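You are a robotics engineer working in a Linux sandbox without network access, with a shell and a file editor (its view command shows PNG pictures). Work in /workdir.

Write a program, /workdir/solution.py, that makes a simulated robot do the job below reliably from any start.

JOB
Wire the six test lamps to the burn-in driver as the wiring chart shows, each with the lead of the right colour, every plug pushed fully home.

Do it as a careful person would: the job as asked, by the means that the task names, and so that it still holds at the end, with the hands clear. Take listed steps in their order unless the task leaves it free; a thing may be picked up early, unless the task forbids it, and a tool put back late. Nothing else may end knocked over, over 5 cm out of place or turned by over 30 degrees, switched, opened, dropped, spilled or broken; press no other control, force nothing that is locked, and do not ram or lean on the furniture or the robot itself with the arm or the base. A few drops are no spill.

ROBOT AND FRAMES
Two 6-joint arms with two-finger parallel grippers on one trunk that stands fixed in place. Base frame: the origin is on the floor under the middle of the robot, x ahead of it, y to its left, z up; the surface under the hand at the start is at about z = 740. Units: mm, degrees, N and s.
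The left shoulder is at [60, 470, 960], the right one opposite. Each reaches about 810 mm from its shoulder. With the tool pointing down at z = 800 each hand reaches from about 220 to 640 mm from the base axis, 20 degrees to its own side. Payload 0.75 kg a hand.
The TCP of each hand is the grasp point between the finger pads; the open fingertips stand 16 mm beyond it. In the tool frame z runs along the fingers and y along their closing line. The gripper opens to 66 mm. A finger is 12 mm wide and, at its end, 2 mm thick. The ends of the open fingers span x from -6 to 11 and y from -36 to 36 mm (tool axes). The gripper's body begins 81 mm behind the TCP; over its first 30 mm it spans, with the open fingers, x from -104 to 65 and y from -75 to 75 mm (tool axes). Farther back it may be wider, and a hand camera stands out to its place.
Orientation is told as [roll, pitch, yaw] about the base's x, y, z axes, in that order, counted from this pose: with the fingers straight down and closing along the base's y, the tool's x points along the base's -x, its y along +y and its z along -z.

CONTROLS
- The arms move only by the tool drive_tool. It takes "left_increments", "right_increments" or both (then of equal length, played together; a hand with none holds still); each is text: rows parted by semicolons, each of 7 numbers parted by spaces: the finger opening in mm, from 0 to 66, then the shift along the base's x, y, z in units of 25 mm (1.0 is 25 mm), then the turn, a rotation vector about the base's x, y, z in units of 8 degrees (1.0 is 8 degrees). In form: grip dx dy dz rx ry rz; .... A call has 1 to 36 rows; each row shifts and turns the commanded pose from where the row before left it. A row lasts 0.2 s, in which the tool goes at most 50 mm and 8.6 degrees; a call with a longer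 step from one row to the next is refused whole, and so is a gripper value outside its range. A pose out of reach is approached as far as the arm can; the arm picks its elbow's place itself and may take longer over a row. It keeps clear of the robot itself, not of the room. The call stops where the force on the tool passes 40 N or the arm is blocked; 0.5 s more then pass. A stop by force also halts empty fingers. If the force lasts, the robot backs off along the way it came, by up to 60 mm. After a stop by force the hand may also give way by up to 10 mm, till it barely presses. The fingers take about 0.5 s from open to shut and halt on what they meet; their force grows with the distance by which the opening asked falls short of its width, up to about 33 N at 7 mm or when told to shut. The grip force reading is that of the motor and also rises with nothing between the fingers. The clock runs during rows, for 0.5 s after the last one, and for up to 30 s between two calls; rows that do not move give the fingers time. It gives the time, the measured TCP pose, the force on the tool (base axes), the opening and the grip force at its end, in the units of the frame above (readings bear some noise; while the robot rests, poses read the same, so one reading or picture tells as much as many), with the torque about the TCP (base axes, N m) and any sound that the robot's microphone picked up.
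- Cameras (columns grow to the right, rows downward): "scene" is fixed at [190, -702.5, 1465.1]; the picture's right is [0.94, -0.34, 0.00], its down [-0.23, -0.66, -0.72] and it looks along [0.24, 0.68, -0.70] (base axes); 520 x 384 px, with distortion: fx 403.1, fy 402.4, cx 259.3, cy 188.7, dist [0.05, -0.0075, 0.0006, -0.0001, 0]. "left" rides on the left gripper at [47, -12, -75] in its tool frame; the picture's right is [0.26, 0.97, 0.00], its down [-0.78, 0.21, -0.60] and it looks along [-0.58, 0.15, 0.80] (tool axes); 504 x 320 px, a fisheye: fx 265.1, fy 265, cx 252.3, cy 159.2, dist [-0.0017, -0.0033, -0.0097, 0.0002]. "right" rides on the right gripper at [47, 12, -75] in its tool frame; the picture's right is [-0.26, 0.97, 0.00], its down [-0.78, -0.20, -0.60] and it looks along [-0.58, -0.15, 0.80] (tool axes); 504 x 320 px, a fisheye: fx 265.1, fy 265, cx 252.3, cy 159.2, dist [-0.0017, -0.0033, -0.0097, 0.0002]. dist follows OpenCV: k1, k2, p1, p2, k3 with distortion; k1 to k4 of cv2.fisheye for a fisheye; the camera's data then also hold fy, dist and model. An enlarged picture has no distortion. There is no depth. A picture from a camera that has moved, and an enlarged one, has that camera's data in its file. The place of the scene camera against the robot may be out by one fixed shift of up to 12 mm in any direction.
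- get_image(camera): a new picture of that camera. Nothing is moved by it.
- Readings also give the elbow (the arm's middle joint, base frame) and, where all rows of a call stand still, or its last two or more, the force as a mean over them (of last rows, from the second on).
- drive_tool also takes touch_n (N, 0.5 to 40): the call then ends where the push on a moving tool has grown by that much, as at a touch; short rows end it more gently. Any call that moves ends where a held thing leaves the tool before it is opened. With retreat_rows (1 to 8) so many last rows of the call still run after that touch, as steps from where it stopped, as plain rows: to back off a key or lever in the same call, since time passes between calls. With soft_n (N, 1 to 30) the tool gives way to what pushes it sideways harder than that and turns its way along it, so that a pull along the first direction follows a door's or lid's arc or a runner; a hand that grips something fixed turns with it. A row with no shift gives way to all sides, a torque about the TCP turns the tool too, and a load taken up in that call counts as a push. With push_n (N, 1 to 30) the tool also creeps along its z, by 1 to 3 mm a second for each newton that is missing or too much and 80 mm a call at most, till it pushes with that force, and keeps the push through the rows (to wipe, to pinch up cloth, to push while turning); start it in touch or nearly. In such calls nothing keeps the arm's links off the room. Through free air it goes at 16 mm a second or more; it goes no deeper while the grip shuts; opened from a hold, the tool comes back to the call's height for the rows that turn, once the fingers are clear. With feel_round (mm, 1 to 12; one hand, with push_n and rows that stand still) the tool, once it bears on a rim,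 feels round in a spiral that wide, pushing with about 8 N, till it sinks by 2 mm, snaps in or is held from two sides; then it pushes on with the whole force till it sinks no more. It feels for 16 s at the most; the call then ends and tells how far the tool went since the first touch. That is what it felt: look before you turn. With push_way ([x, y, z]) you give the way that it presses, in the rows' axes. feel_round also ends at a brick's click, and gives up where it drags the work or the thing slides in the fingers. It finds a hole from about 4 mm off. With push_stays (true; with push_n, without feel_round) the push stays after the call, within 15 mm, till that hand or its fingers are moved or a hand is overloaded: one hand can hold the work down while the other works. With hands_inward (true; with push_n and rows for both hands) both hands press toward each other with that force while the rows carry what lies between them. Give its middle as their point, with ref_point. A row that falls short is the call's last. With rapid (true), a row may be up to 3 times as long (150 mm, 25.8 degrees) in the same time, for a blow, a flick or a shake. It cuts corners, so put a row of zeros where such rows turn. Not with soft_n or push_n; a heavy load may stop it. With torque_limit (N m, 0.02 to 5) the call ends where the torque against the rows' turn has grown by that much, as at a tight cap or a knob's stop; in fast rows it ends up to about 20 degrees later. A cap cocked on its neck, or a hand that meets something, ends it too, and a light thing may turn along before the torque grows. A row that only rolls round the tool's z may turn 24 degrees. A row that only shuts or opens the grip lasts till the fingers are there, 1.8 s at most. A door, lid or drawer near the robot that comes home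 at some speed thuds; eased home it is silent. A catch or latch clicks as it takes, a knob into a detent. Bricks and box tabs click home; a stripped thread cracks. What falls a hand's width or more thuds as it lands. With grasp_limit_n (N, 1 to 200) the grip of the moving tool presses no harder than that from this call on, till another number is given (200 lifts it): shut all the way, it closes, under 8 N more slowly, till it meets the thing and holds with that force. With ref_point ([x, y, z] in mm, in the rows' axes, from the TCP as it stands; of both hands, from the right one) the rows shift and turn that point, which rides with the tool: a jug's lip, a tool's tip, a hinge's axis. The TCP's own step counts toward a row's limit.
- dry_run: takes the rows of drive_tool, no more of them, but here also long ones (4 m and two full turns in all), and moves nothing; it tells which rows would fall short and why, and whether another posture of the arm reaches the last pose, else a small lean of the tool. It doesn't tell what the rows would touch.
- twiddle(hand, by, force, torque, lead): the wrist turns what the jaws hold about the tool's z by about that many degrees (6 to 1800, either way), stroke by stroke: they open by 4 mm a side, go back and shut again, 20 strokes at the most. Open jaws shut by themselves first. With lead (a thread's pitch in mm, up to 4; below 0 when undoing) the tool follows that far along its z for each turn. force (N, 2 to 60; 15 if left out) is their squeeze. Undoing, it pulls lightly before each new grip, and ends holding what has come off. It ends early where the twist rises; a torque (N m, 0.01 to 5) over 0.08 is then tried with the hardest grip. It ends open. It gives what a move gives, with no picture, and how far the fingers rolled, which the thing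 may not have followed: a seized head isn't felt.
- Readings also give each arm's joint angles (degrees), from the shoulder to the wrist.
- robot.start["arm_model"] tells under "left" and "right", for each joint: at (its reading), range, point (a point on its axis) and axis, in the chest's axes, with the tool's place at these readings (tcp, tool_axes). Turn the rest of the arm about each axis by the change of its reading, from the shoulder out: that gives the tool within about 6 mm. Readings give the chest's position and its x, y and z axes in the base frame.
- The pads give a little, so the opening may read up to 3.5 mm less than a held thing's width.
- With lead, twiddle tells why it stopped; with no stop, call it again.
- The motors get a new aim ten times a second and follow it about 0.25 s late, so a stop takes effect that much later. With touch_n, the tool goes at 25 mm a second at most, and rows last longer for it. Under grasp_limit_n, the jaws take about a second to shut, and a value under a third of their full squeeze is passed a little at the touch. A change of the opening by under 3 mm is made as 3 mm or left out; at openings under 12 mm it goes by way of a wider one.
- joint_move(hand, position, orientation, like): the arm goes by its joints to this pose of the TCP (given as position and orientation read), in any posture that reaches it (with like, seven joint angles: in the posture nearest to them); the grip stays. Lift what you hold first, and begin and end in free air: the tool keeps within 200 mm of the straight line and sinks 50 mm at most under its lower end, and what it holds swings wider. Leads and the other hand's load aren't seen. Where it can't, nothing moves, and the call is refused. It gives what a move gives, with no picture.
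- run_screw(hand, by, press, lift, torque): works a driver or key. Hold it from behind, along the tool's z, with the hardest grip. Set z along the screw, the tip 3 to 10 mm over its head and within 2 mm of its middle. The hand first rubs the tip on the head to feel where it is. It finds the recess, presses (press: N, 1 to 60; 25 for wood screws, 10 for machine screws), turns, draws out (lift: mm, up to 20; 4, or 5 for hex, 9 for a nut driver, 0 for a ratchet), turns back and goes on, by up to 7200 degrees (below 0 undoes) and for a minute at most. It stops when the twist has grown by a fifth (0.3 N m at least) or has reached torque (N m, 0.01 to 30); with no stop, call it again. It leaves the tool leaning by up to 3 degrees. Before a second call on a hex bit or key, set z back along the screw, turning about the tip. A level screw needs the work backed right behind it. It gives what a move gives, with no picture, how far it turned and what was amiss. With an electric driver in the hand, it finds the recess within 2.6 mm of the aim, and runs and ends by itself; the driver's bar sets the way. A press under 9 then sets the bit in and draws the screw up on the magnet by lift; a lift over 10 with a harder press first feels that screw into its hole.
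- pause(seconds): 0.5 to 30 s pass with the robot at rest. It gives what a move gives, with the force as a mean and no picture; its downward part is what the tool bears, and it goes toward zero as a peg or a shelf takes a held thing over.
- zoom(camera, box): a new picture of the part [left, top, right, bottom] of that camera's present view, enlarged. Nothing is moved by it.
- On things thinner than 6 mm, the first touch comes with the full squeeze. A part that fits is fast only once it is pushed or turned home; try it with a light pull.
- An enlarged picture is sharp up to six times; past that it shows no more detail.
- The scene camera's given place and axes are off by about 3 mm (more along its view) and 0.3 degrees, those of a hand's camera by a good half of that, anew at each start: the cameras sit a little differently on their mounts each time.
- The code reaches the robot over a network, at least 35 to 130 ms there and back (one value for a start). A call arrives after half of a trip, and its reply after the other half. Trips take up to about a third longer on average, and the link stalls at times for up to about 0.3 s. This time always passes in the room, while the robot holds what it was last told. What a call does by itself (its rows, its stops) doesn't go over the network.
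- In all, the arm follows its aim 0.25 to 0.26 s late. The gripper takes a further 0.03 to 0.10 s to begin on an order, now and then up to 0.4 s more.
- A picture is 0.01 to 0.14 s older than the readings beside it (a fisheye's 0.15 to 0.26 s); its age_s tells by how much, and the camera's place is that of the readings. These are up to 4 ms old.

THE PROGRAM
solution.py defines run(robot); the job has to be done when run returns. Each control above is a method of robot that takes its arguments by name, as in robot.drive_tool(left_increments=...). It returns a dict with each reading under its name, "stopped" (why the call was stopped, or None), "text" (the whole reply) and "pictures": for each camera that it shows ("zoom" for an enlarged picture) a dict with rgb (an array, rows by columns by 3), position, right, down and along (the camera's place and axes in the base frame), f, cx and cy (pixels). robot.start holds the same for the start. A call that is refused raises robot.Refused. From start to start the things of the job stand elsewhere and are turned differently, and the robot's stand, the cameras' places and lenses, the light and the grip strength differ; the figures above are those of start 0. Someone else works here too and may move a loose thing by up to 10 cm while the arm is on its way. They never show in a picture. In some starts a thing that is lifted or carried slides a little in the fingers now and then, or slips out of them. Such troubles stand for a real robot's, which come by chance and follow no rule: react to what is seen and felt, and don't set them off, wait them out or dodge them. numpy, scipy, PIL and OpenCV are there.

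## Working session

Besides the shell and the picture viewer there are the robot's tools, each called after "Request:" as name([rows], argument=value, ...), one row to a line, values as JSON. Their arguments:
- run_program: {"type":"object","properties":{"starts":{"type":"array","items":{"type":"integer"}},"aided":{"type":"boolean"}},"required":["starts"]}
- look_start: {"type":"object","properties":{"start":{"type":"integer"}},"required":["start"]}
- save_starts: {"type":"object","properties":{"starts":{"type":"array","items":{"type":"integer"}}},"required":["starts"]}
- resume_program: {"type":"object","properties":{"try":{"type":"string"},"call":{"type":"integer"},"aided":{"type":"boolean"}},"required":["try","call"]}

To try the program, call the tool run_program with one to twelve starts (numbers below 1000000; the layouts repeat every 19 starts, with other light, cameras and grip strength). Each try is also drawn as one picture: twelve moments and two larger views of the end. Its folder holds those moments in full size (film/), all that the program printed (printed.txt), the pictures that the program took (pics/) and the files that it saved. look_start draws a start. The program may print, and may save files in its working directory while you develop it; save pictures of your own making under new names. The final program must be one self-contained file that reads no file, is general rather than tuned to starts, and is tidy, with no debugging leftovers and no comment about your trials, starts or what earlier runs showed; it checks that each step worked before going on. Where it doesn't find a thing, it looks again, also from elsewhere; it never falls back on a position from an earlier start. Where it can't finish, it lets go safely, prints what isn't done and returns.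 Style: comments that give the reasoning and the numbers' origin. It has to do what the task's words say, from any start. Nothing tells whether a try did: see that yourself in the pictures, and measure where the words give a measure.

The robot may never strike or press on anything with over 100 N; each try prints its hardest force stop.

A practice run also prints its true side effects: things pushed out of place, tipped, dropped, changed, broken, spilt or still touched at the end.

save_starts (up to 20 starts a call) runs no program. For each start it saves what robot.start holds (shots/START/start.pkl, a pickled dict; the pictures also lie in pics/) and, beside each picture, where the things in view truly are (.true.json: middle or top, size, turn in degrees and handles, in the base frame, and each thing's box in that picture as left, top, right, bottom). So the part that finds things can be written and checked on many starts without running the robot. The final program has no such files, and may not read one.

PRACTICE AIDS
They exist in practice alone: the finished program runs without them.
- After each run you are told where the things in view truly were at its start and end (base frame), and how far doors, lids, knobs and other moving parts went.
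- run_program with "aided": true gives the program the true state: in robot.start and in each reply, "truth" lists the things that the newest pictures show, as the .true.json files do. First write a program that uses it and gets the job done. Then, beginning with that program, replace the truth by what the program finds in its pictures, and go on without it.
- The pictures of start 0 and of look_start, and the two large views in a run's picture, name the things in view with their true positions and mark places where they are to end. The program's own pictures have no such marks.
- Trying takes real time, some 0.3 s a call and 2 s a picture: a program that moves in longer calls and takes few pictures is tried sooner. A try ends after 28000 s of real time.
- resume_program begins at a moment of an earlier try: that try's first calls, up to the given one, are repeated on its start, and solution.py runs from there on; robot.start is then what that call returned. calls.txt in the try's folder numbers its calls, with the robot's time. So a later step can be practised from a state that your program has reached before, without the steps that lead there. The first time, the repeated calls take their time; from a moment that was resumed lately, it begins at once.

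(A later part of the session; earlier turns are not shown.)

```bash
cd /workdir && ls && ls src tools runs && wc -l src/* && cat src/p1_base.py
```

```text
pics
runs
shots
solution.py
src
start0
tmp
tools
runs:
002_start0
003_start0
004_start0
005_start0
006_start0
007_start0
008_start0
009_start0
010_start0
011_start0
012_start0
013_start0
014_start0
015_start0
016_start0
017_start0
018_start0
018_start1
018_start13
018_start16
018_start4
018_start8
019_start0
019_start1
020_start1
021_start1
022_start0
022_start1
022_start4

src:
p1_base.py
p2_arm.py
p3_rig.py
p4_plug.py
p6_job.py

tools:
__pycache__
an1.py
an2.py
an3.py
an4.py
an5.py
ba1.py
ba2.py
ba3.py
ba4.py
build.py
cam.py
col.py
core.py
dev.py
kin.py
mont.py
plot.py
rec.py
sv.py
t1.py
t2.py
tk.py
tk2.py
tk3.py
  153 src/p1_base.py
  203 src/p2_arm.py
  262 src/p3_rig.py
   82 src/p4_plug.py
  141 src/p6_job.py
  841 total
"""Wire six test lamps to the burn-in driver as the wiring chart shows.

1. Each hand looks along the row of sockets. The labels over the holes give the sockets'
   places and, in the same fit, how far each arm truly is from its readings.
2. The chart is read: which outlet and which lamp belong to each colour.
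3. Plug by plug: find it, take it by its sides, measure how it lies in the fingers, set its
   pin into the hole, and push while twisting a little until it is heard to snap home.

Units are mm, degrees and N. Places are in the base frame unless said otherwise.
"""
import itertools

import cv2
import numpy as np
from scipy.optimize import least_squares, linear_sum_assignment
from scipy.spatial.transform import Rotation

X, Y, Z = np.eye(3)
TOOL_DOWN = np.diag([-1.0, 1.0, -1.0])  # the tool's axes at orientation [0, 0, 0]
TABLE = 740.0                           # from the task
FINGERTIP = 16.0                        # beyond the TCP, from the task

# Sizes of the parts, measured in enlarged pictures.
SOCKET_HEIGHT = 45.0    # the holes over the table
LABEL_HEIGHT = 26.0     # the middle of a label's drawing below, over its hole
GLYPH_CELL = 1.5        # one character of that drawing, on the lamps and the driver
# A finger as two convex parts, blade and root (tool axes, y from its inner face).
FINGER_TIP = [(8, 0, 16), (-3, 0, 16), (8, 2, 16)]
FINGER_WAIST = [(20, 0, -26), (20, 19, -26), (-13, 0, -26)]
FINGER_PARTS = (np.array(FINGER_TIP + FINGER_WAIST),
                np.array(FINGER_WAIST + [(28, 3, -36), (28, 27, -36), (36, 60, -50),
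                                         (20, 60, -75), (20, 3, -72), (-20, 0, -62)]))
GLYPH_ROWS = {
    @ART@}


def parse_glyphs():
    """The drawings as ink shares from 0 to 1, with a blank column on each side."""
    glyphs = {}
    for names, text in GLYPH_ROWS.items():
        for name, rows in zip(names, zip(*(line.split() for line in text.strip().splitlines()))):
            glyphs[name] = np.float32([[".-+*#".index(c) / 4 for c in f".{row}."] for row in rows])
    return glyphs


GLYPHS = parse_glyphs()
OUTLETS, LAMPS = GLYPH_ROWS


class Setback(Exception):
    """A step did not work; the caller may try it another way."""


# ---------------------------------------------------------------- geometry and pictures

def unit(v):
    return v / np.linalg.norm(v, axis=-1, keepdims=True)


def turn(vector):
    """Rotation matrix of a rotation vector in degrees."""
    return Rotation.from_rotvec(vector, degrees=True).as_matrix()


def turn_between(before, after):
    return Rotation.from_matrix(after @ before.T).as_rotvec(degrees=True)


def hand_axes(pitch=0.0, roll=0.0, heading=0.0):
    """Tool axes: fingers swung forward by pitch, then rolled about the heading."""
    return turn(heading * Z) @ turn(roll * X) @ turn(-pitch * Y) @ TOOL_DOWN


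def wrap(angle):
    return (angle + 180.0) % 360.0 - 180.0


def peak(scores):
    """Best score, and its place (column, row) from the map's middle, between pixels."""
    _, best, _, (u, v) = cv2.minMaxLoc(scores[1:-1, 1:-1])
    lines = scores[v + 1, u:u + 3], scores[v:v + 3, u + 1]
    fine = [0.5 * (a - c) / min(a + c - 2 * b, -1e-6) for a, b, c in lines]
    return best, np.array([u, v]) + np.clip(fine, -1, 1) + 1.5 - np.array(scores.shape[::-1]) / 2


def correlate(image, template):
    """Normalised correlation; a faint chequer keeps blank areas from matching."""
    chequer = (np.indices(image.shape).sum(axis=0) % 2 * 6).astype(np.float32)
    return cv2.matchTemplate(image + chequer, template, cv2.TM_CCOEFF_NORMED)


class Picture:
    """A hand camera's picture, with the camera's true place as far as it is known."""

    def __init__(self, arm, data):
        self.arm, self.joints, self.opening = arm, arm.read_joints, arm.opening
        self.rgb = np.asarray(data["rgb"], np.float32)
        self.grey = self.rgb.mean(axis=2)
        self.focal = np.array([data["f"], data.get("fy", data["f"])])
        self.centre = np.array([data["cx"], data["cy"]])
        self.fisheye = data["dist"] if data.get("model") == "fisheye" else None
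        axes = Rotation.from_matrix(np.array([data[k] for k in ("right", "down", "along")]).T)
        tcp, tool = arm.forward(self.joints)
        self.mount = (np.array(data["position"]) - tcp) @ tool
        self.mount_axes = tool.T @ axes.as_matrix()
        self.place()

    def place(self):
        self.position, self.axes = self.arm.camera_pose(
            self.joints, self.mount, self.mount_axes, self.arm.errors)

    def project(self, points):
        local = (points - self.position) @ self.axes
        side, depth = local[..., :2], local[..., 2:]
        if self.fisheye is None:
            return side / np.maximum(depth, 1.0) * self.focal + self.centre
        radius = np.linalg.norm(side, axis=-1, keepdims=True) + 1e-9
        angle = np.arctan2(radius, depth)
        bent = angle * np.polyval([*self.fisheye[3::-1], 1.0], np.minimum(angle, 1.2) ** 2)
        return side / radius * bent * self.focal + self.centre

    def shows(self, points, margin=0):
        pixels = self.project(points)
        size = np.array(self.grey.shape[::-1])
        return np.all((pixels >= margin) & (pixels <= size - 1 - margin), axis=-1)

    def sample(self, image, points):
        """What the image (rgb, grey or a mask of the same size) shows at a grid of points."""
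        pixels = self.project(points).astype(np.float32)
        return cv2.remap(image, pixels, None, cv2.INTER_LINEAR, borderMode=cv2.BORDER_REPLICATE)

    def finger_mask(self, margin, shift=0.0, sides=(-1, 1)):
        """Where the fingers are in the picture, widened by margin (mm at the fingertips)."""
        mask = np.zeros(self.grey.shape, np.uint8)
        for side, part in itertools.product(sides, FINGER_PARTS):
            corners = (part + self.opening / 2 * Y) * [1, side, 1] + shift * Y
            places = self.position + (corners - self.mount) @ self.mount_axes @ self.axes.T
            cv2.fillConvexPoly(mask, cv2.convexHull(np.int32(self.project(places))), 1)
        size = 2 * int(margin * self.focal[0] / 95) + 1  # the tips are 95 mm from the camera
        return cv2.dilate(mask, cv2.getStructuringElement(cv2.MORPH_ELLIPSE, (size, size)))

    def clear(self, points):
        """Which points of a grid are in the picture and not behind a finger."""
        return self.shows(points, 2) & (self.sample(self.finger_mask(2.0), points) == 0)


def plane_grid(middle, right, down, columns, rows):
    """Points of a plane round its middle; right and down are the steps of one pixel."""
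    u = np.arange(columns) - (columns - 1) / 2
    v = np.arange(rows) - (rows - 1) / 2
    return middle + u[None, :, None] * right + v[:, None, None] * down
```

```bash
cd /workdir && cat src/p2_arm.py
```

```text
# ---------------------------------------------------------------- the arms

class Arm:
    """One arm, steered joint by joint, because sag, friction and reading errors sit there."""

    JOINTS = [0, 1, 3, 4, 5, 6]  # the third of the seven readings is no joint
    # Measured on the arms, shoulder to wrist: how far a moving joint trails its command
    # (degrees), how far weight pulls it down (degrees per N m), its stiffness (N m per degree).
    LAG = np.array([0.15, 1.12, 0.47, 0.1, 0.26, 0.1])
    SAG = np.array([0.0, 0.12, 0.06, 0.0, 0.0, 0.0])
    STIFFNESS = np.array([2.8, 2.4, 7.0, 1.0, 1.4, 0.5])
    # Likely size of what the readings miss: six joint zeros, the give of two wrist joints
    # (degrees per N m), the camera's shift (mm) and turn (degrees) on its mount.
    ERROR_SIZES = np.array([0.6] * 3 + [2.5] * 3 + [0.2] * 2 + [1.2] * 3 + [0.2] * 3)

    def __init__(self, robot, hand):
        self.robot, self.hand = robot, hand
        self.side = 1.0 if hand == "left" else -1.0
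        model = robot.start["arm_model"][hand]
        chest, chest_axes = (np.array(robot.start[f"chest {k}"]) for k in ("position", "axes"))
        self.zero = np.array(model["at"])[self.JOINTS]
        self.limits = np.array(model["range"])[self.JOINTS].T
        self.pivots = chest + np.array(model["point"])[self.JOINTS] @ chest_axes
        self.hinges = unit(np.array(model["axis"])[self.JOINTS] @ chest_axes)
        self.zero_tcp = chest + np.array(model["tcp"]) @ chest_axes
        self.zero_axes = Rotation.from_matrix((model["tool_axes"] @ chest_axes).T).as_matrix()
        self.errors = np.zeros(len(self.ERROR_SIZES))
        self.lag = np.array([-self.LAG, self.LAG])  # going backward and forward; refined in use
        self.going = np.ones(6, int)                # the way each joint last went, as that row
        self.grip = 66.0
        self.note(robot.start)
        self.command = self.forward(self.read_joints)
        self.lens = Picture(self, robot.start["pictures"][hand])

    def chain(self, joints):
        """TCP, tool axes, and each joint's axis and pivot; joints may be a stack."""
        steps = turn(((joints - self.zero)[..., None] * self.hinges).reshape(-1, 3))
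        steps = np.moveaxis(steps.reshape(*joints.shape, 3, 3), -3, 0)
        axes, shift = np.broadcast_to(np.eye(3), steps[0].shape), 0.0
        hinges, pivots = [], []
        for hinge, pivot, step in zip(self.hinges, self.pivots, steps):
            hinges.append(axes @ hinge)
            pivots.append(axes @ pivot + shift)
            axes = axes @ step
            shift = pivots[-1] - axes @ pivot
        tcp = axes @ self.zero_tcp + shift
        return tcp, axes @ self.zero_axes, np.array(hinges), np.array(pivots)

    def forward(self, joints):
        return self.chain(joints)[:2]

    def inverse(self, position, axes, near):
        """The joints nearest to near that give this pose, or None if it is out of reach."""
        joints, lever = np.array(near, float), 200.0  # a turn counts as the hand's length does
        for _ in range(40):
            tcp, tool, hinges, pivots = self.chain(joints)
            miss = np.r_[position - tcp, lever * np.radians(turn_between(tool, axes))]
            if np.abs(miss).max() < 0.005:
                return joints
            effect = np.c_[np.cross(hinges, tcp - pivots), lever * hinges]
            step = np.degrees(np.linalg.solve(effect @ effect.T + 0.01 * np.eye(6), effect @ miss))
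            joints += step * min(1.0, 20.0 / np.abs(step).max())
        return None

    def weight(self, joints):
        """Each joint's torque (N m) from upper arm, forearm and hand as rough point masses."""
        tcp, tool, hinges, pivots = self.chain(joints)
        masses = ((2, (pivots[1] + pivots[2]) / 2, 1.5), (3, (pivots[2] + pivots[4]) / 2, 1.5),
                  (6, tcp - 100 * tool[..., 2], 1.0))
        torque = np.zeros(hinges.shape[:-1])
        for count, place, kg in masses:
            moment = np.cross(place - pivots[:count], -0.00981 * kg * Z)
            torque[:count] += np.sum(hinges[:count] * moment, axis=-1)
        return torque.T

    def misreading(self, joints, errors):
        """True joint angles less the read ones."""
        return errors[:6] + np.r_[0, 0, 0, errors[6:8], 0] * self.weight(joints)

    def camera_pose(self, joints, mount, mount_axes, errors):
        tcp, tool = self.forward(joints + self.misreading(joints, errors))
        position = tcp + np.einsum("...ij,...j->...i", tool, mount + errors[8:11])
        return position, tool @ turn(errors[11:]) @ mount_axes

    @property
    def joints(self):
        return self.read_joints + self.misreading(self.read_joints, self.errors)

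    @property
    def pose(self):
        return self.forward(self.joints)

    def note(self, reply):
        """Take in a reply. The pose is told more finely than the joints, so it refines them."""
        position, orientation, angles, self.opening = (
            reply[f"{self.hand}_{key}"]
            for key in ("position", "orientation", "joint angles", "gripper_width"))
        axes = Rotation.from_euler("xyz", orientation, degrees=True).as_matrix() @ TOOL_DOWN
        rough = np.array(angles, float)[self.JOINTS]
        fine = self.inverse(np.array(position), axes, rough)
        self.read_joints = rough if fine is None or np.abs(fine - rough).max() > 5 else fine
        self.snapped = "snap" in str(reply.get("heard", ""))

    def strain(self, position, axes):
        """How awkward a pose is: 0 is easy, over 1 is to be avoided, inf is out of reach.

        Near full stretch (606 mm, shoulder to wrist) the joints' friction reads as 30 N and
        more and trips the force stop; with a straight wrist the forearm spins round.
        """
        toward = position - self.pivots[0]
        swing = -self.side * np.degrees(np.arctan2(toward[1], toward[0]))
        joints = self.inverse(position, axes, [swing, 35, 90, 0, 50, swing])
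        if joints is None or np.any((joints < self.limits[0] + 5) | (joints > self.limits[1] - 5)):
            return np.inf
        pivots = self.chain(joints)[3]
        stretch = np.linalg.norm(pivots[4] - pivots[1])
        terms = (stretch - 440) / 110, (40 - joints[4]) / 26, (abs(joints[3]) - 50) / 50
        return float(np.sum(np.maximum(terms, 0.0) ** 4))

    def aim(self, joints, torque=0.0):
        """The pose to command so that the arm comes to these true joints and gives that torque."""
        read = joints - self.misreading(joints, self.errors)
        lead = self.lag[self.going, range(6)] - self.SAG * self.weight(joints)
        return self.forward(read + lead + torque / self.STIFFNESS)

    def head(self, change):
        """Note which way the joints are about to go; one that hardly moves stays as it was."""
        self.going = np.where(np.abs(change) > 0.02, change > 0, self.going)

    def send(self, poses, still=0, **options):
        """Command these poses row by row, then stand still for so many rows."""
        rows = []
        for position, axes in poses:
            shift, twist = position - self.command[0], turn_between(self.command[1], axes)
            parts = int(max(np.linalg.norm(shift) / 48, np.linalg.norm(twist) / 8.3)) + 1
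            rows += [np.r_[shift / 25, twist / 8] / parts] * parts
            self.command = position, axes
        rows += [np.zeros(6)] * still
        for first in range(0, len(rows), 36):
            text = ";".join(" ".join(f"{v:.5f}" for v in (self.grip, *row))
                            for row in rows[first:first + 36])
            reply = self.robot.drive_tool(**{f"{self.hand}_increments": text}, **options)
            self.note(reply)
            if reply["stopped"] or "out of reach" in reply["text"]:
                self.command = self.forward(self.read_joints)  # the robot restarts from there
                raise Setback(f"the {self.hand} arm stopped: {reply['stopped'] or 'out of reach'}")

    def move(self, *waypoints, step=35.0, still=0, free=True):
        """Go in straight lines through true poses, step mm a row, slowing at the end.

        After a move through free air, what the joints still lack refines their lag.
        """
        joints, poses = self.joints, []
        position, axes = self.forward(joints)
        for index, (goal, goal_axes) in enumerate(waypoints, 1):
            shift, twist = goal - position, turn_between(axes, goal_axes)
            rows = int(max(np.linalg.norm(shift) / step, np.linalg.norm(twist) / 6.0)) + 1
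            shares = np.arange(1.0, rows + 1) / rows
            if index == len(waypoints):
                shares = np.r_[shares[:-1], 1 - 0.25 / rows, 1.0]
            for share in shares:
                ahead = self.inverse(position + share * shift, turn(share * twist) @ axes, joints)
                if ahead is None:
                    raise Setback(f"the {self.hand} arm does not reach {np.round(goal)}")
                self.head(ahead - joints)
                joints = ahead
                poses.append(self.aim(joints))
            position, axes = goal, goal_axes
        self.send(poses, still)
        if free:
            self.lag[self.going, range(6)] += 0.35 * np.clip(joints - self.joints, -0.7, 0.7)

    def set_grip(self, opening, rows=3):
        self.grip = opening
        self.send([], rows)

    def reset(self, position, axes):
        """Go to a pose by the joints, in the usual posture; after it the command is known."""
        orientation = Rotation.from_matrix(axes @ TOOL_DOWN).as_euler("xyz", degrees=True)
        like = np.insert(self.inverse(position, axes, self.zero), 2, 0.0)
        self.note(self.robot.joint_move(hand=self.hand, position=position.tolist(),
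                                        orientation=orientation.tolist(), like=like.tolist()))
        self.command = position, axes

    @property
    def rest(self):
        """High over the table in front of its own shoulder, out of the other arm's way."""
        return np.array([350.0, 390.0 * self.side, TABLE + 220]), hand_axes()

    def look(self):
        return Picture(self, self.robot.get_image(camera=self.hand)["pictures"][self.hand])

    def zoom(self, point, radius):
        """An enlarged picture of what lies within that radius of a point."""
        self.lens.joints = self.read_joints
        self.lens.place()
        size = np.array(self.lens.grey.shape[::-1])
        half = min(self.lens.focal[0] * radius / np.linalg.norm(point - self.lens.position), 150)
        middle = np.clip(self.lens.project(point), half, size - half)
        box = [int(v) for v in (*(middle - half), *(middle + half))]
        return Picture(self, self.robot.zoom(camera=self.hand, box=box)["pictures"]["zoom"])
```

```bash
cd /workdir && cat src/p3_rig.py
```

```text
# ---------------------------------------------------------------- the row of sockets

def label_template(name, enlarge=1):
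    """Lamp letters are light on dark, outlet numbers dark on light."""
    ink = cv2.resize(GLYPHS[name], None, fx=enlarge, fy=enlarge, interpolation=cv2.INTER_CUBIC)
    return ink if name in LAMPS else -ink


def spot_labels(picture):
    """Labels anywhere in a picture, as {name: place}; their size tells their distance."""
    best = {}
    for distance in 120.0 * 1.07 ** np.arange(17):
        middle = (picture.position[0] + distance) * X + (TABLE + SOCKET_HEIGHT + LABEL_HEIGHT) * Z
        grid = plane_grid(middle, -GLYPH_CELL * Y, -GLYPH_CELL * Z, 720, 90)
        face = picture.sample(picture.grey, grid)
        for name, ink in GLYPHS.items():
            _, score, _, (u, v) = cv2.minMaxLoc(correlate(face, label_template(name)))
            if score > best.get(name, (0.72,))[0]:
                best[name] = score, grid[v:v + ink.shape[0], u:u + ink.shape[1]].mean(axis=(0, 1))
    rays = {name: unit(place - picture.position) for name, (_, place) in best.items()}
    # Where two glyphs claim one spot the better one stays. The labels stand in one line, so
    # the rays to them lie in one plane: take the plane that holds most.
    names = [a for a in best if not any(
        best[b][0] > best[a][0] and np.linalg.norm(rays[a] - rays[b]) < 0.03 for b in best)]
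    planes = [unit(np.cross(rays[a], rays[b])) for a, b in itertools.combinations(names, 2)]
    lines = [[name for name in names if abs(rays[name] @ plane) < 0.02] for plane in planes]
    return {name: best[name][1] for name in max(lines, key=len, default=[])}


class Sockets:
    """The row of holes as one arm sees it, fitted together with that arm's errors.

    The holes are level and in one upright plane. Each arm has its own fit, so what is left of
    its errors is the same when it looks and when it reaches.
    """

    def __init__(self, arm):
        self.arm = arm
        self.distance, self.heading = None, 0.0  # of that plane, from the base
        self.table = TABLE
        self.along = {}      # each hole's place along the plane, to the left
        self.trust = {}      # how well its label was seen, in pictures from 150 mm away
        self.sightings = {}  # picture: {name: ray to its label, in the camera's axes}

    @property
    def axes(self):
        """Columns: into the holes, to the left, up."""
        return turn(self.heading * Z)

    def point(self, gap, along, height):
        return self.axes @ [self.distance - gap, along, self.table + height]

    def hole(self, name):
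        return self.point(0.0, self.along[name], SOCKET_HEIGHT)

    def gap(self, points):
        """How far points lie in front of the sockets' plane."""
        return self.distance - points @ self.axes[:, 0]

    def discover(self, picture):
        """Make a first fit from a picture that shows at least four labels in line."""
        found = spot_labels(picture)
        if len(found) >= 4:
            self.distance = np.median([place[0] for place in found.values()])
            self.sightings = {picture: {name: unit(place - picture.position) @ picture.axes
                                        for name, place in found.items()}}
            self.fit()

    def match(self, picture, reach):
        """Read the labels along the row, within reach (mm) of their height, 0.5 mm a pixel."""
        inward, left, _ = self.axes.T
        rows, columns = label_template(LAMPS[0], 3).shape
        middle = self.point(0.0, picture.position @ left, SOCKET_HEIGHT + LABEL_HEIGHT)
        grid = plane_grid(middle, -0.5 * left, -0.5 * Z, 1800, rows + 4 * reach)
        face, clear = picture.sample(picture.grey, grid), picture.clear(grid)
        scores = np.array([correlate(face, label_template(name, 3)) for name in GLYPHS])
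        level = scores.max(axis=(0, 1))[3:-3]
        seen = self.sightings[picture] = {}
        while level.max() > 0.85:
            u = level.argmax()
            level[max(u - columns, 0):u + columns] = 0.0
            which = scores[:, :, u:u + 7].max(axis=(1, 2)).argmax()
            _, (right, down) = peak(scores[which, :, u:u + 7])
            top = round(2 * reach + down)
            place = grid[:, u + 3:u + 3 + columns].mean(axis=(0, 1)) - (right * left + down * Z) / 2
            ray = unit(place - picture.position)
            if ray @ inward > 0.4 and clear[top:top + rows, u + 5:u + 1 + columns].all():
                seen.setdefault(list(GLYPHS)[which], ray @ picture.axes)

    def vote(self):
        """Put each label where most pictures read it, near ones counting more; drop the rest."""
        inward, left, _ = self.axes.T
        votes = []
        for picture, seen in self.sightings.items():
            for name, ray in seen.items():
                sight = picture.axes @ ray
                sight *= self.gap(picture.position) / (sight @ inward)
                votes.append((name, (picture.position + sight) @ left, 150**2 / (sight @ sight)))
        tally = [(sum(w for other, y, w in votes if other == name and abs(y - spot) < 25),
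                  name, spot) for name, spot, _ in votes]
        self.along, self.trust = {}, {}
        for weight, name, spot in sorted(tally, reverse=True):
            if name not in self.along and all(abs(y - spot) > 25 for y in self.along.values()):
                self.along[name], self.trust[name] = spot, weight
        agree = (abs(self.along.get(name, np.inf) - spot) < 25 for name, spot, _ in votes)
        self.sightings = {picture: {name: ray for name, ray in seen.items() if next(agree)}
                          for picture, seen in self.sightings.items()}

    def fit(self):
        """Least squares over all sightings; one that is over a pixel off counts less."""
        self.vote()
        names = list(self.along)
        rows = [(picture.joints, picture.mount, picture.mount_axes, names.index(name), ray)
                for picture, seen in self.sightings.items() for name, ray in seen.items()]
        if len(rows) < 4:
            raise Setback(f"the {self.arm.hand} camera lost the labels")
        joints, mount, mount_axes, which, rays = map(np.array, zip(*rows))
        cuts = [3, 3 + len(names)]

        def misses(values):
            (distance, heading, table), along, errors = np.split(values, cuts)
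            labels = distance * X + along[:, None] * Y + (table + SOCKET_HEIGHT + LABEL_HEIGHT) * Z
            eye, axes = self.arm.camera_pose(joints, mount, mount_axes, errors)
            expected = np.einsum("ni,nij->nj", labels[which] @ turn(heading * Z).T - eye, axes)
            pixels = (unit(expected) - rays) * self.arm.lens.focal[0]
            pixels /= (1 + np.sum(pixels ** 2, axis=1, keepdims=True)) ** 0.3
            unlikely = np.r_[errors / Arm.ERROR_SIZES, heading / 10, (table - TABLE) / 4]
            return np.r_[pixels.ravel(), 0.4 * unlikely]  # a sighting is good to 0.4 pixels

        start = np.r_[self.distance, self.heading, self.table, list(self.along.values()),
                      self.arm.errors]
        best = least_squares(misses, start, x_scale="jac", ftol=1e-4, max_nfev=40).x
        (self.distance, self.heading, self.table), along, self.arm.errors = np.split(best, cuts)
        self.along = dict(zip(names, along))
        for picture in self.sightings:
            picture.place()

    def survey(self):
        """Find the labels from high up, then go along this arm's half of the row."""
        arm, side = self.arm, self.arm.side
        self.distance = None
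        for y, pitch, heading in (60, 35, 0), (180, 30, 15), (120, 20, -15), (120, 50, 0):
            arm.move((np.array([380.0, y * side, TABLE + 220]),
                      hand_axes(pitch, 0, heading * side)), still=1)
            self.discover(arm.look())
            if self.distance is not None:
                break
        else:
            raise Setback(f"the {arm.hand} camera did not find the sockets")
        # The wrist's errors show only if it turns, so the hand leans another way at each stop.
        # Share of the way out, gap, height, pitch, roll and heading (outward is positive):
        stops = ((0.0, 45, 110, 30, 25, 0), (0.0, 70, 120, 35, 10, -20), (0.2, 50, 65, 15, 25, 0),
                 (0.25, 60, 120, 35, -10, 15), (0.45, 50, 65, 10, 0, -10),
                 (0.5, 70, 125, 40, 20, 0), (0.7, 45, 120, 25, -15, -20),
                 (0.75, 50, 65, 15, 0, 0), (0.85, 60, 125, 30, 10, 20), (1.0, 50, 65, 10, 0, 0))
        far = max(side * y for y in self.along.values())
        for share, gap, height, pitch, roll, heading in stops:
            pose = (self.point(gap, side * (35 + share * (far - 35)), height),
                    hand_axes(pitch, -roll * side, self.heading + heading * side))
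            if arm.strain(*pose) < 3:
                arm.move(pose, still=1)
                self.match(arm.look(), 20)
                self.fit()
        for picture in list(self.sightings):
            self.match(picture, 5)
        self.fit()
        if sum(map(len, self.sightings.values())) < 15:
            raise Setback(f"the {arm.hand} camera saw too few labels")


# ---------------------------------------------------------------- the chart

# The printed colours, as shares of the paper's red, green and blue.
PRINTED = {"red": (0.9, 0.3, 0.27), "yellow": (1.0, 0.85, 0.27), "blue": (0.3, 0.48, 0.85),
           "green": (0.3, 0.68, 0.4), "white": (1.0, 1.0, 1.0), "black": (0.26, 0.26, 0.28)}


def glyph_scores(patch, names):
    """How well each glyph, drawn three times as fine, fits a slightly larger patch of print.

    B, D, E and F share most of their ink, so the edges of the crossbars count as well.
    """
    def bars(ink):
        return cv2.Sobel(cv2.GaussianBlur(ink, (0, 0), 1.5), -1, 0, 1)[13:-13]

    seen = (patch.max() - patch) / (np.ptp(patch) + 1)
    scores = []
    for name in names:
        ink = cv2.resize(GLYPHS[name], None, fx=3, fy=3, interpolation=cv2.INTER_CUBIC)
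        misfit = cv2.matchTemplate(bars(seen), bars(ink), cv2.TM_SQDIFF) / ink.size
        scores.append((correlate(255 * seen, ink) - 2 * misfit).max())
    return scores


def find_column(picture, names, middle, right, down):
    """The places of six evenly spaced glyphs under one another on the card, or None."""
    rows, columns = GLYPHS[names[0]].shape
    smooth = cv2.GaussianBlur(picture.grey, (0, 0), 0.8)
    best, column = 0.7, None
    for cell in 1.15 * 1.07 ** np.arange(9):
        grid = plane_grid(middle, cell * right, cell * down, int(900 / cell), int(330 / cell))
        card = picture.sample(smooth, grid)
        scores = np.array([correlate(card, -GLYPHS[name]) for name in names])
        # The upright strip in which all six glyphs fit best; the words are in another type.
        first = max(cv2.dilate(scores.max(axis=1), np.ones((1, 15))).sum(axis=0).argmax() - 10, 0)
        strip, places = scores.max(axis=0)[:, first:first + 21], []
        for _ in names:
            _, weakest, _, (u, v) = cv2.minMaxLoc(strip)
            places.append(grid[v:v + rows, first + u:first + u + columns].mean(axis=(0, 1)))
            strip[max(v - rows + 3, 0):v + rows - 2] = 0.0
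        places = np.array(sorted(places, key=lambda place: place @ down))
        steps = np.diff(places, axis=0)
        if weakest > best and np.abs(steps - steps.mean(axis=0)).max() < 4 * cell:
            best, column = weakest, places
    return column


def read_column(picture, sockets, names):
    """The chart's outlet or lamp column as {colour: name}, or None if it is not plain to see."""
    inward, left, _ = sockets.axes.T
    down = -unit(Z + 0.47 * inward)  # the card stands behind the driver and leans by 25 degrees
    places = find_column(picture, names, sockets.point(-190, 0.0, 190), -left, down)
    if places is None:
        return None
    step = (places[-1] - places[0]) / (len(places) - 1)
    across = -left * np.linalg.norm(step)
    # A row is as high as 65 of the fine glyphs' pixels. Each name stands once in its column.
    scores = np.array([glyph_scores(picture.sample(
        picture.grey, plane_grid(place, across / 65, step / 65, 53, 68)), names)
        for place in places])
    glyphs = linear_sum_assignment(-scores)[1]
    loss = np.diag(scores[:, glyphs])[:, None] - scores[:, glyphs]
    least_loss_by_swapping = (loss + loss.T)[np.triu_indices(len(names), 1)].min()
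    # A lead's drawn plug lies 1.15 rows from its glyph, toward the middle, with paper between.
    spots = places + np.array([1.15, 0.5])[:, None, None] * (-across if names == LAMPS else across)
    swatches, paper = picture.sample(cv2.GaussianBlur(picture.rgb, (0, 0), 1.5), spots)
    unlike = np.linalg.norm((swatches / (paper + 1))[:, None] - list(PRINTED.values()), axis=2)
    rows, colours = linear_sum_assignment(unlike)
    TRACE("chart", names, least_loss_by_swapping, unlike[rows, colours].max(), swatches / paper)
    if least_loss_by_swapping < 0.05 or unlike[rows, colours].max() > 0.33:
        return None
    return {list(PRINTED)[colour]: names[glyph] for colour, glyph in zip(colours, glyphs)}


def read_chart(views):
    """{colour: (outlet, lamp)}. The fingers hide part of the card, so the hand pans over it."""
    columns = {OUTLETS: None, LAMPS: None}
    for sockets in views:
        arm = sockets.arm
        for heading in (0, 15, -15, -30, 30):
            arm.move((sockets.point(150, 60 * arm.side, 220),
                      hand_axes(38, 0, sockets.heading + heading)), still=1)
            tcp, tool = arm.pose
            picture = arm.zoom(tcp - 18 * tool[:, 0], 42)  # through the gap between the fingers
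            for names in columns:
                columns[names] = columns[names] or read_column(picture, sockets, names)
            if all(columns.values()):
                return {c: (columns[OUTLETS][c], columns[LAMPS][c]) for c in PRINTED}
        arm.move(arm.rest)
    raise Setback("the chart could not be read")
```

```bash
cd /workdir && cat src/p4_plug.py src/p6_job.py; cat solution.py; cat tools/build.py tools/rec.py
```

```text
# ---------------------------------------------------------------- plugs in pictures

# A plug's own axes: x toward the pin, from the middle of the body's front face. The body is a
# square of 14 mm with bulging sides, and a tapered sleeve leads into the cable.
PIN, BODY, SLEEVE, HALF_WIDTH = 9.0, 26.0, 10.0, 7.0
CORNERS = np.vstack([np.array([(0, 7, -2.4), (0, 7, 2.4), (0, 5.7, 5.7)]) @ turn(90 * k * X)
                     for k in range(4)])
CIRCLE = np.array([turn(30 * k * X) @ Y for k in range(12)])
BODY_SHAPE = np.vstack([size * CORNERS - back * X for back, size in
                        ((0, 0.87), (1, 1.0), (BODY - 1, 1.0), (BODY, 0.87))])
SLEEVE_SHAPE = np.vstack([4.1 * CIRCLE - BODY * X, 2.8 * CIRCLE - (BODY + SLEEVE) * X])
CABLE_SHAPE = np.vstack([2 * CIRCLE - BODY * X, 2 * CIRCLE - (BODY + 25) * X])
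PIN_SHAPE = np.vstack([2.5 * CIRCLE, 2.0 * CIRCLE + PIN * X])

# Tints (see below) less the mat's, which takes out the light and the camera's colour cast.
TINTS = {"red": (1.15, 0.03, -0.22), "yellow": (0.45, -0.8, 0.08), "blue": (-0.13, 0.64, -0.1),
         "green": (-0.42, -0.38, 0.0), "white": (0.31, 0.11, 0.13), "black": (0.31, 0.13, -0.33)}
MAT_TINTS = ((0.0, 0.0, 0.0), (-0.03, -0.02, -0.27))  # lit and in shadow


def tint(rgb):
    """Logs of red and blue over green, and of brightness, which counts a third: shade alters it."""
    red, green, blue = np.moveaxis(np.log(rgb + 8.0), -1, 0)
    return np.stack([red - green, blue - green, 0.35 * green], axis=-1)


class TableView:
    """A picture laid onto the plane of the loose plugs' axes, 1 mm a pixel, sorted by colour."""

    def __init__(self, picture, sockets):
        self.picture, self.sockets = picture, sockets
        inward, left, _ = sockets.axes.T
        middle = sockets.point(153, picture.position @ left, HALF_WIDTH)
        self.grid = plane_grid(middle, inward, left, 300, 600)
        steep = unit(picture.position - self.grid)[..., 2] > 0.45
        self.seen = picture.clear(self.grid) & steep
        tints = tint(picture.sample(cv2.GaussianBlur(picture.rgb, (0, 0), 0.7), self.grid))
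        if self.seen.any():
            tints -= np.median(tints[self.seen], axis=0)
        kinds = np.float32([*TINTS.values(), *MAT_TINTS])
        nearest = np.sum((tints[:, :, None] - kinds) ** 2, axis=-1).argmin(axis=-1)
        self.kind = np.where(self.seen, nearest, len(TINTS))

    def sample(self, image, points):
        pixels = np.float32((points - self.grid[0, 0]) @ self.sockets.axes[:, :2])
        return cv2.remap(np.float32(image), pixels, None, cv2.INTER_LINEAR)

    def likeness(self, mask, middle, heading):
        """How well a plug near there, as it would look from the camera, fits the mask."""
        axes = turn(heading * Z)
        sight = (middle - self.picture.position) @ axes
        template = np.zeros((4 * 31, 4 * 69), np.float32)  # drawn four times as fine
        for shape, ink in (PIN_SHAPE, 0.2), (CABLE_SHAPE, 1), (SLEEVE_SHAPE, 1), (BODY_SHAPE, 1):
            flat = (shape + BODY / 2 * X - shape[:, 2:] * sight / sight[2])[:, :2]
            cv2.fillConvexPoly(template, cv2.convexHull(np.int32(4 * (flat + (34.5, 15.5)))), ink)
        template = cv2.resize(template, (69, 31), interpolation=cv2.INTER_AREA)
        patch = self.sample(mask, plane_grid(middle, axes[:, 0], axes[:, 1], 69 + 22, 31 + 8))
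        score, shift = peak(correlate(255 * patch, template))
        return score, heading, middle + axes[:, :2] @ shift

    def plugs(self, colour):
        """The loose plugs of a colour, as (middle of the body, heading of the pin)."""
        mask = np.float32(self.kind == list(TINTS).index(colour))
        thick = cv2.GaussianBlur(mask, (0, 0), 4.5)  # a body reaches 0.85 here, a cable 0.35
        found = []
        for _ in range(8):
            _, level, _, (u, v) = cv2.minMaxLoc(thick)
            if level < 0.6:
                break
            cv2.circle(thick, (u, v), 13, 0, -1)
            heading, middle = 0.0, self.grid[v, u]
            for turns in np.arange(-180, 180, 12), np.arange(-8, 9, 2):
                score, heading, middle = max(
                    (self.likeness(mask, middle, heading + by) for by in turns), key=lambda f: f[0])
            whole = self.sample(self.seen, plane_grid(middle, *turn(heading * Z).T[:2], 52, 16))
            if score > 0.68 and whole.mean() > 0.97:
                found.append((score, middle, wrap(heading)))
        found.sort(key=lambda f: -f[0])
        return [(middle, heading) for index, (_, middle, heading) in enumerate(found)
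                if all(np.linalg.norm(middle - other) > 12 for _, other, _ in found[:index])][:2]


# ---------------------------------------------------------------- handling a plug

# Corners of the hand that could meet a lamp (tool axes): knuckles, rail, housing and camera.
HAND_CORNERS = np.array([(x, side * y, z) for side in (-1, 1) for x, y, z in (
    (-26, 40, -45), (28, 40, -45), (-20, 77, -72), (22, 77, -72), (-30, 77, -95), (30, 77, -95),
    (-35, 25, -85), (-104, 25, -97), (65, 25, -70))])
LAMP_HEIGHT = 120.0
PITCHES = (10, 15, 20, 25, 30, 35)  # less: knuckles meet the panel; more: fingers meet the table
ROLLS = (0, 8, 16, 24)              # toward the arm's own shoulder, which shortens its reach


def planned_hold(pitch):
    """Where the plug's front face is to lie in the tool's axes, for a hand pitched like this.

    The fingertips end 1.5 mm over the table, and the knuckles 3 mm behind the front face.
    """
    sine, cosine = np.sin(np.radians(pitch)), np.cos(np.radians(pitch))
    ahead = max(15.0, 26 * cosine - 45 * sine + 3)
    below = FINGERTIP * cosine + 7.5 * sine + 1.5 - HALF_WIDTH
    return np.array([ahead, 0.0, -below]) @ hand_axes(pitch)


def grasp_pose(middle, heading, pitch):
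    axes = hand_axes(pitch, 0, heading)
    return middle + BODY / 2 * turn(heading * Z)[:, 0] - axes @ planned_hold(pitch), axes


def backed(pose, distance):
    """The pose drawn back along the fingers."""
    return pose[0] - distance * pose[1][:, 2], pose[1]


class Hand:
    """What one arm does with a plug."""

    def __init__(self, robot, hand):
        self.arm = Arm(robot, hand)
        self.sockets = Sockets(self.arm)
        self.front, self.pitch = None, None  # of the held plug, as in planned_hold

    def cost(self, pose):
        """The arm's strain in a pose; inf if the hand would touch a lamp or the driver."""
        corners = pose[0] + HAND_CORNERS @ pose[1].T
        low = corners[:, 2] < self.sockets.table + LAMP_HEIGHT + 3
        return np.inf if np.any(low & (self.sockets.gap(corners) < 2)) else self.arm.strain(*pose)

    def socket_pose(self, name, gap, roll, front=None, pitch=None):
        """The pose that holds the plug's front face that far before a hole, in line with it."""
        if front is None:
            front, pitch = self.front, self.pitch
        axes = hand_axes(pitch, -roll * self.arm.side, self.sockets.heading)
        return self.sockets.point(gap, self.sockets.along[name], SOCKET_HEIGHT) - axes @ front, axes

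    def best_roll(self, name, pitch):
        """(cost, roll) for plugging in there."""
        if self.sockets.trust.get(name, 0.0) < 0.9:
            return np.inf, 0
        return min((self.cost(self.socket_pose(name, 0, roll, planned_hold(pitch), pitch))
                    + roll / 100, roll) for roll in ROLLS)

    def travel(self, pose, height=95.0, **options):
        """Go to a pose by way of that height over the table, above the plugs already in."""
        position, axes = self.arm.pose
        level = self.sockets.table + height
        over = [(np.r_[p[:2], level], a) for p, a in ((position, axes), pose) if p[2] < level - 2]
        self.arm.move(*over, pose, **options)

    def viewpoint(self, spot):
        """(cost, pose) to see a spot on the table between the open fingertips, from 200 mm."""
        sight = np.array([-36.0, 12.0 * self.arm.side, 105.0])
        options = []
        for pitch, roll in itertools.product((-10, 0, 10, 20), (0, 15, 30)):
            axes = hand_axes(pitch, -roll * self.arm.side)
            pose = spot - axes @ sight, axes
            options.append((self.cost(pose) + (pitch + 10 + roll) / 50, pose))
        return min(options, key=lambda option: option[0])

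    def view(self, spot):
        self.arm.grip = 66.0
        self.travel(self.viewpoint(spot)[1], still=1)
        return TableView(self.arm.look(), self.sockets)

    def holding(self):
        """The body is 14 mm wide and the pads give by up to 3.5 mm."""
        return 10.5 <= self.arm.opening <= 14.2

    def take(self, colour, middle, heading, pitch):
        """Pick a plug up by its sides; it may have been moved, so look again from close by."""
        arm = self.arm
        arm.grip = 50.0
        self.travel(backed(grasp_pose(middle, heading, pitch), 60), height=70, still=1)
        near = [plug for plug in TableView(arm.look(), self.sockets).plugs(colour)
                if np.linalg.norm(plug[0] - middle) < 20 and abs(wrap(plug[1] - heading)) < 25]
        if not near:
            raise Setback(f"the {colour} plug is no longer where it was seen")
        TRACE("take", colour, middle, heading, pitch, near[0])
        pose = grasp_pose(*near[0], pitch)
        arm.grip = 26.0
        arm.move((pose[0] + 22 * Z, pose[1]), step=20)
        arm.move(pose, step=12, free=False)
        TRACE("down", arm.pose[0] - pose[0])
        self.pitch = pitch
        self.front = planned_hold(pitch) + (pose[0] - arm.pose[0]) @ pose[1] * [1, 0, 1]
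        arm.set_grip(0.0)
        if not self.holding():
            raise Setback(f"the fingers closed to {arm.opening} mm on the {colour} plug")

    def plug_gap(self):
        """How far the held plug's front face is from the panel."""
        tcp, tool = self.arm.pose
        return self.sockets.gap(tcp + tool @ self.front)

    def press(self, name, force, rolls, aside=0.0, still=1):
        """Push the plug along the hole with a force, while the hand goes through these rolls.

        The joints are springs: each is told to lead by what gives its share of that force.
        Merely aiming deeper would tilt the plug, since the wrist is the softest.
        """
        arm, inward = self.arm, self.sockets.axes[:, 0]
        gap, poses = self.plug_gap(), []
        joints = arm.joints
        for index, roll in enumerate([rolls[0], *rolls]):
            position, axes = self.socket_pose(name, gap - 1.0 * bool(index), roll)
            ahead = arm.inverse(position + aside, axes, joints)
            if ahead is None:
                raise Setback(f"socket {name} is out of reach")
            if index:
                arm.head(ahead - joints)
                _, _, hinges, pivots = arm.chain(ahead)
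                levers = (self.sockets.hole(name) - pivots) / 1000
                poses.append(arm.aim(ahead, np.sum(hinges * np.cross(levers, force * inward), 1)))
            joints = ahead
        arm.send(poses, still)
        TRACE("press", self, name, force, rolls[-1])

    def let_go(self, opening=24.0):
        """Take the push off first, or the hand would spring forward as the fingers open."""
        self.arm.send([self.arm.aim(self.arm.joints)])
        self.arm.set_grip(opening, 2)
        self.front = self.pitch = None
        self.arm.move(backed(self.arm.pose, 45), step=20, free=False)
import sys; sys.path.insert(0,'/workdir/tools')
from core import *
from rec import *
def run(robot):
    R=Rec(robot);Z_=[]
    def hook(k,*a):
        if k=='press':
            h,n,f,r=a;p,T=h.arm.pose;e=(p+T@h.front-h.sockets.hole(n))@h.sockets.axes;print('   F%d r%d'%(f,r),e.round(1),round(np.linalg.norm(R.log[-1][2][h.arm.hand+'_contact_force'])),'SNAP'*h.arm.snapped,end='')
        elif k=='down': print(' down',a[0].round(1),end='')
    HOOK.append(hook)
    try:
        H=[Hand(R,h) for h in('left','right')];arms=[h.arm for h in H]
        for a in arms: a.reset(*a.rest)
        for h in H: h.sockets.survey();h.travel(h.arm.rest);k=h.sockets;print(np.array([k.distance,k.heading,k.table]),np.diff(sorted(k.along.values())),{n:round(float(v),1) for n,v in k.trust.items()})
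        W=read_chart([H[1].sockets,H[0].sockets]);print(W);save((arms,H,W),arms,'s')
        for c,n,hi,y in(('blue','3',1,0),('blue','A',0,40),('red','1',0,110),('red','B',0,130),('yellow','C',0,230),('yellow','2',0,250),('green','5',1,-130),('green','F',1,-160),('white','E',1,-340),('white','4',1,-370),('black','D',1,-250),('black','6',1,-220)):
            h=H[hi];o=H[1-hi];a=h.arm;S=h.sockets
            if np.linalg.norm(o.arm.pose[0]-o.arm.rest[0])>30:o.travel(o.arm.rest)
            print('\n',c,n,end=' ')
            try:
                P=h.view(np.array([440,y,747.])).plugs(c)
                if not P: print('none');continue
                m,hd=min(P,key=lambda p:abs(p[0][1]-S.along[n]))
                cost,p=min((h.cost(grasp_pose(m,hd,p))+h.best_roll(n,p)[0]+((p-22)/25)**2,p) for p in PITCHES);roll=h.best_roll(n,p)[1];print(m.round(),hd,round(cost,1),p,roll,end='')
                h.take(c,m,hd,p)
                h.travel(h.socket_pose(n,45,roll),still=1);tcp,T=a.pose;z=a.zoom(tcp+T@h.front-16*S.axes[:,0],22);Z_.append((c,n,z,h.front,h.pitch,roll))
                if len(Z_) in(1,2): save((arms,H,W,n,roll),arms,'h%d'%len(Z_))
                a.move(h.socket_pose(n,22,roll),step=12);a.move(h.socket_pose(n,12,roll),step=6);a.move(h.socket_pose(n,6,roll),step=3,free=False)
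                h.press(n,7,[roll])
                if h.plug_gap()<7.5:
                    for f,r0,r1 in((18,0,12),(10,12,0),(22,0,12)):
                        h.press(n,f,roll+np.linspace(r0,r1,5))
                        if a.snapped:break
                if not a.snapped and h.plug_gap()>4:
                    a.move(h.socket_pose(n,45,roll));h.travel(grasp_pose(m,hd,p))
                h.let_go()
            except Setback as e: print(e);h.let_go()
        for h in H:h.travel(h.arm.rest)
        save((arms,H,Z_),arms,'z')
    finally: R.dump()
import glob,sys,re
txt=''.join(open(f).read() for f in sorted(glob.glob('/workdir/src/p[0-9]*.py'))).replace('@ART@',open('/workdir/tmp/art.txt').read().rstrip(' ')).rstrip()+'\n'
open('/workdir/tools/core.py','w').write(txt+'\nHOOK=[]\ndef TRACE(*a):\n    for h in HOOK: h(*a)\n')
if 'final' in sys.argv: open('/workdir/solution.py','w').write(re.sub(r'(?m)^ *TRACE\(.*\n','',txt))
import pickle,numpy as np,time
np.set_printoptions(precision=2,suppress=True,linewidth=200)
class Rec:
    """robot proxy that records calls"""
    def __init__(s,r): s._r=r;s.start=r.start;s.Refused=r.Refused;s.log=[('start',{},r.start)]
    def __getattr__(s,n):
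        def f(**k):
            x=getattr(s._r,n)(**k);s.log.append((n,k,x));return x
        return f
    def dump(s): pickle.dump(s.log,open('log.pkl','wb'))
class Replay:
    class Refused(Exception): pass
    def __init__(s,run): s.log=pickle.load(open(f'/workdir/runs/{run}/log.pkl','rb'));s.start=s.log[0][2];s.i=0
    def __getattr__(s,n):
        def f(**k):
            s.i+=1;m,_,x=s.log[s.i];assert m==n,(s.i,m,n);return x
        return f
def save(obj,arms,tag):
    r=arms[0].robot
    for a in arms:a.robot=None
    pickle.dump(obj,open(f'state_{tag}.pkl','wb'))
    for a in arms:a.robot=r
    print('SAVED',tag,'call',len(r.log)-1)
def restore(R,f):
    obj=pickle.load(open('/workdir/runs/'+f,'rb'))
    for a in obj[0]: a.robot=R
    return obj
```

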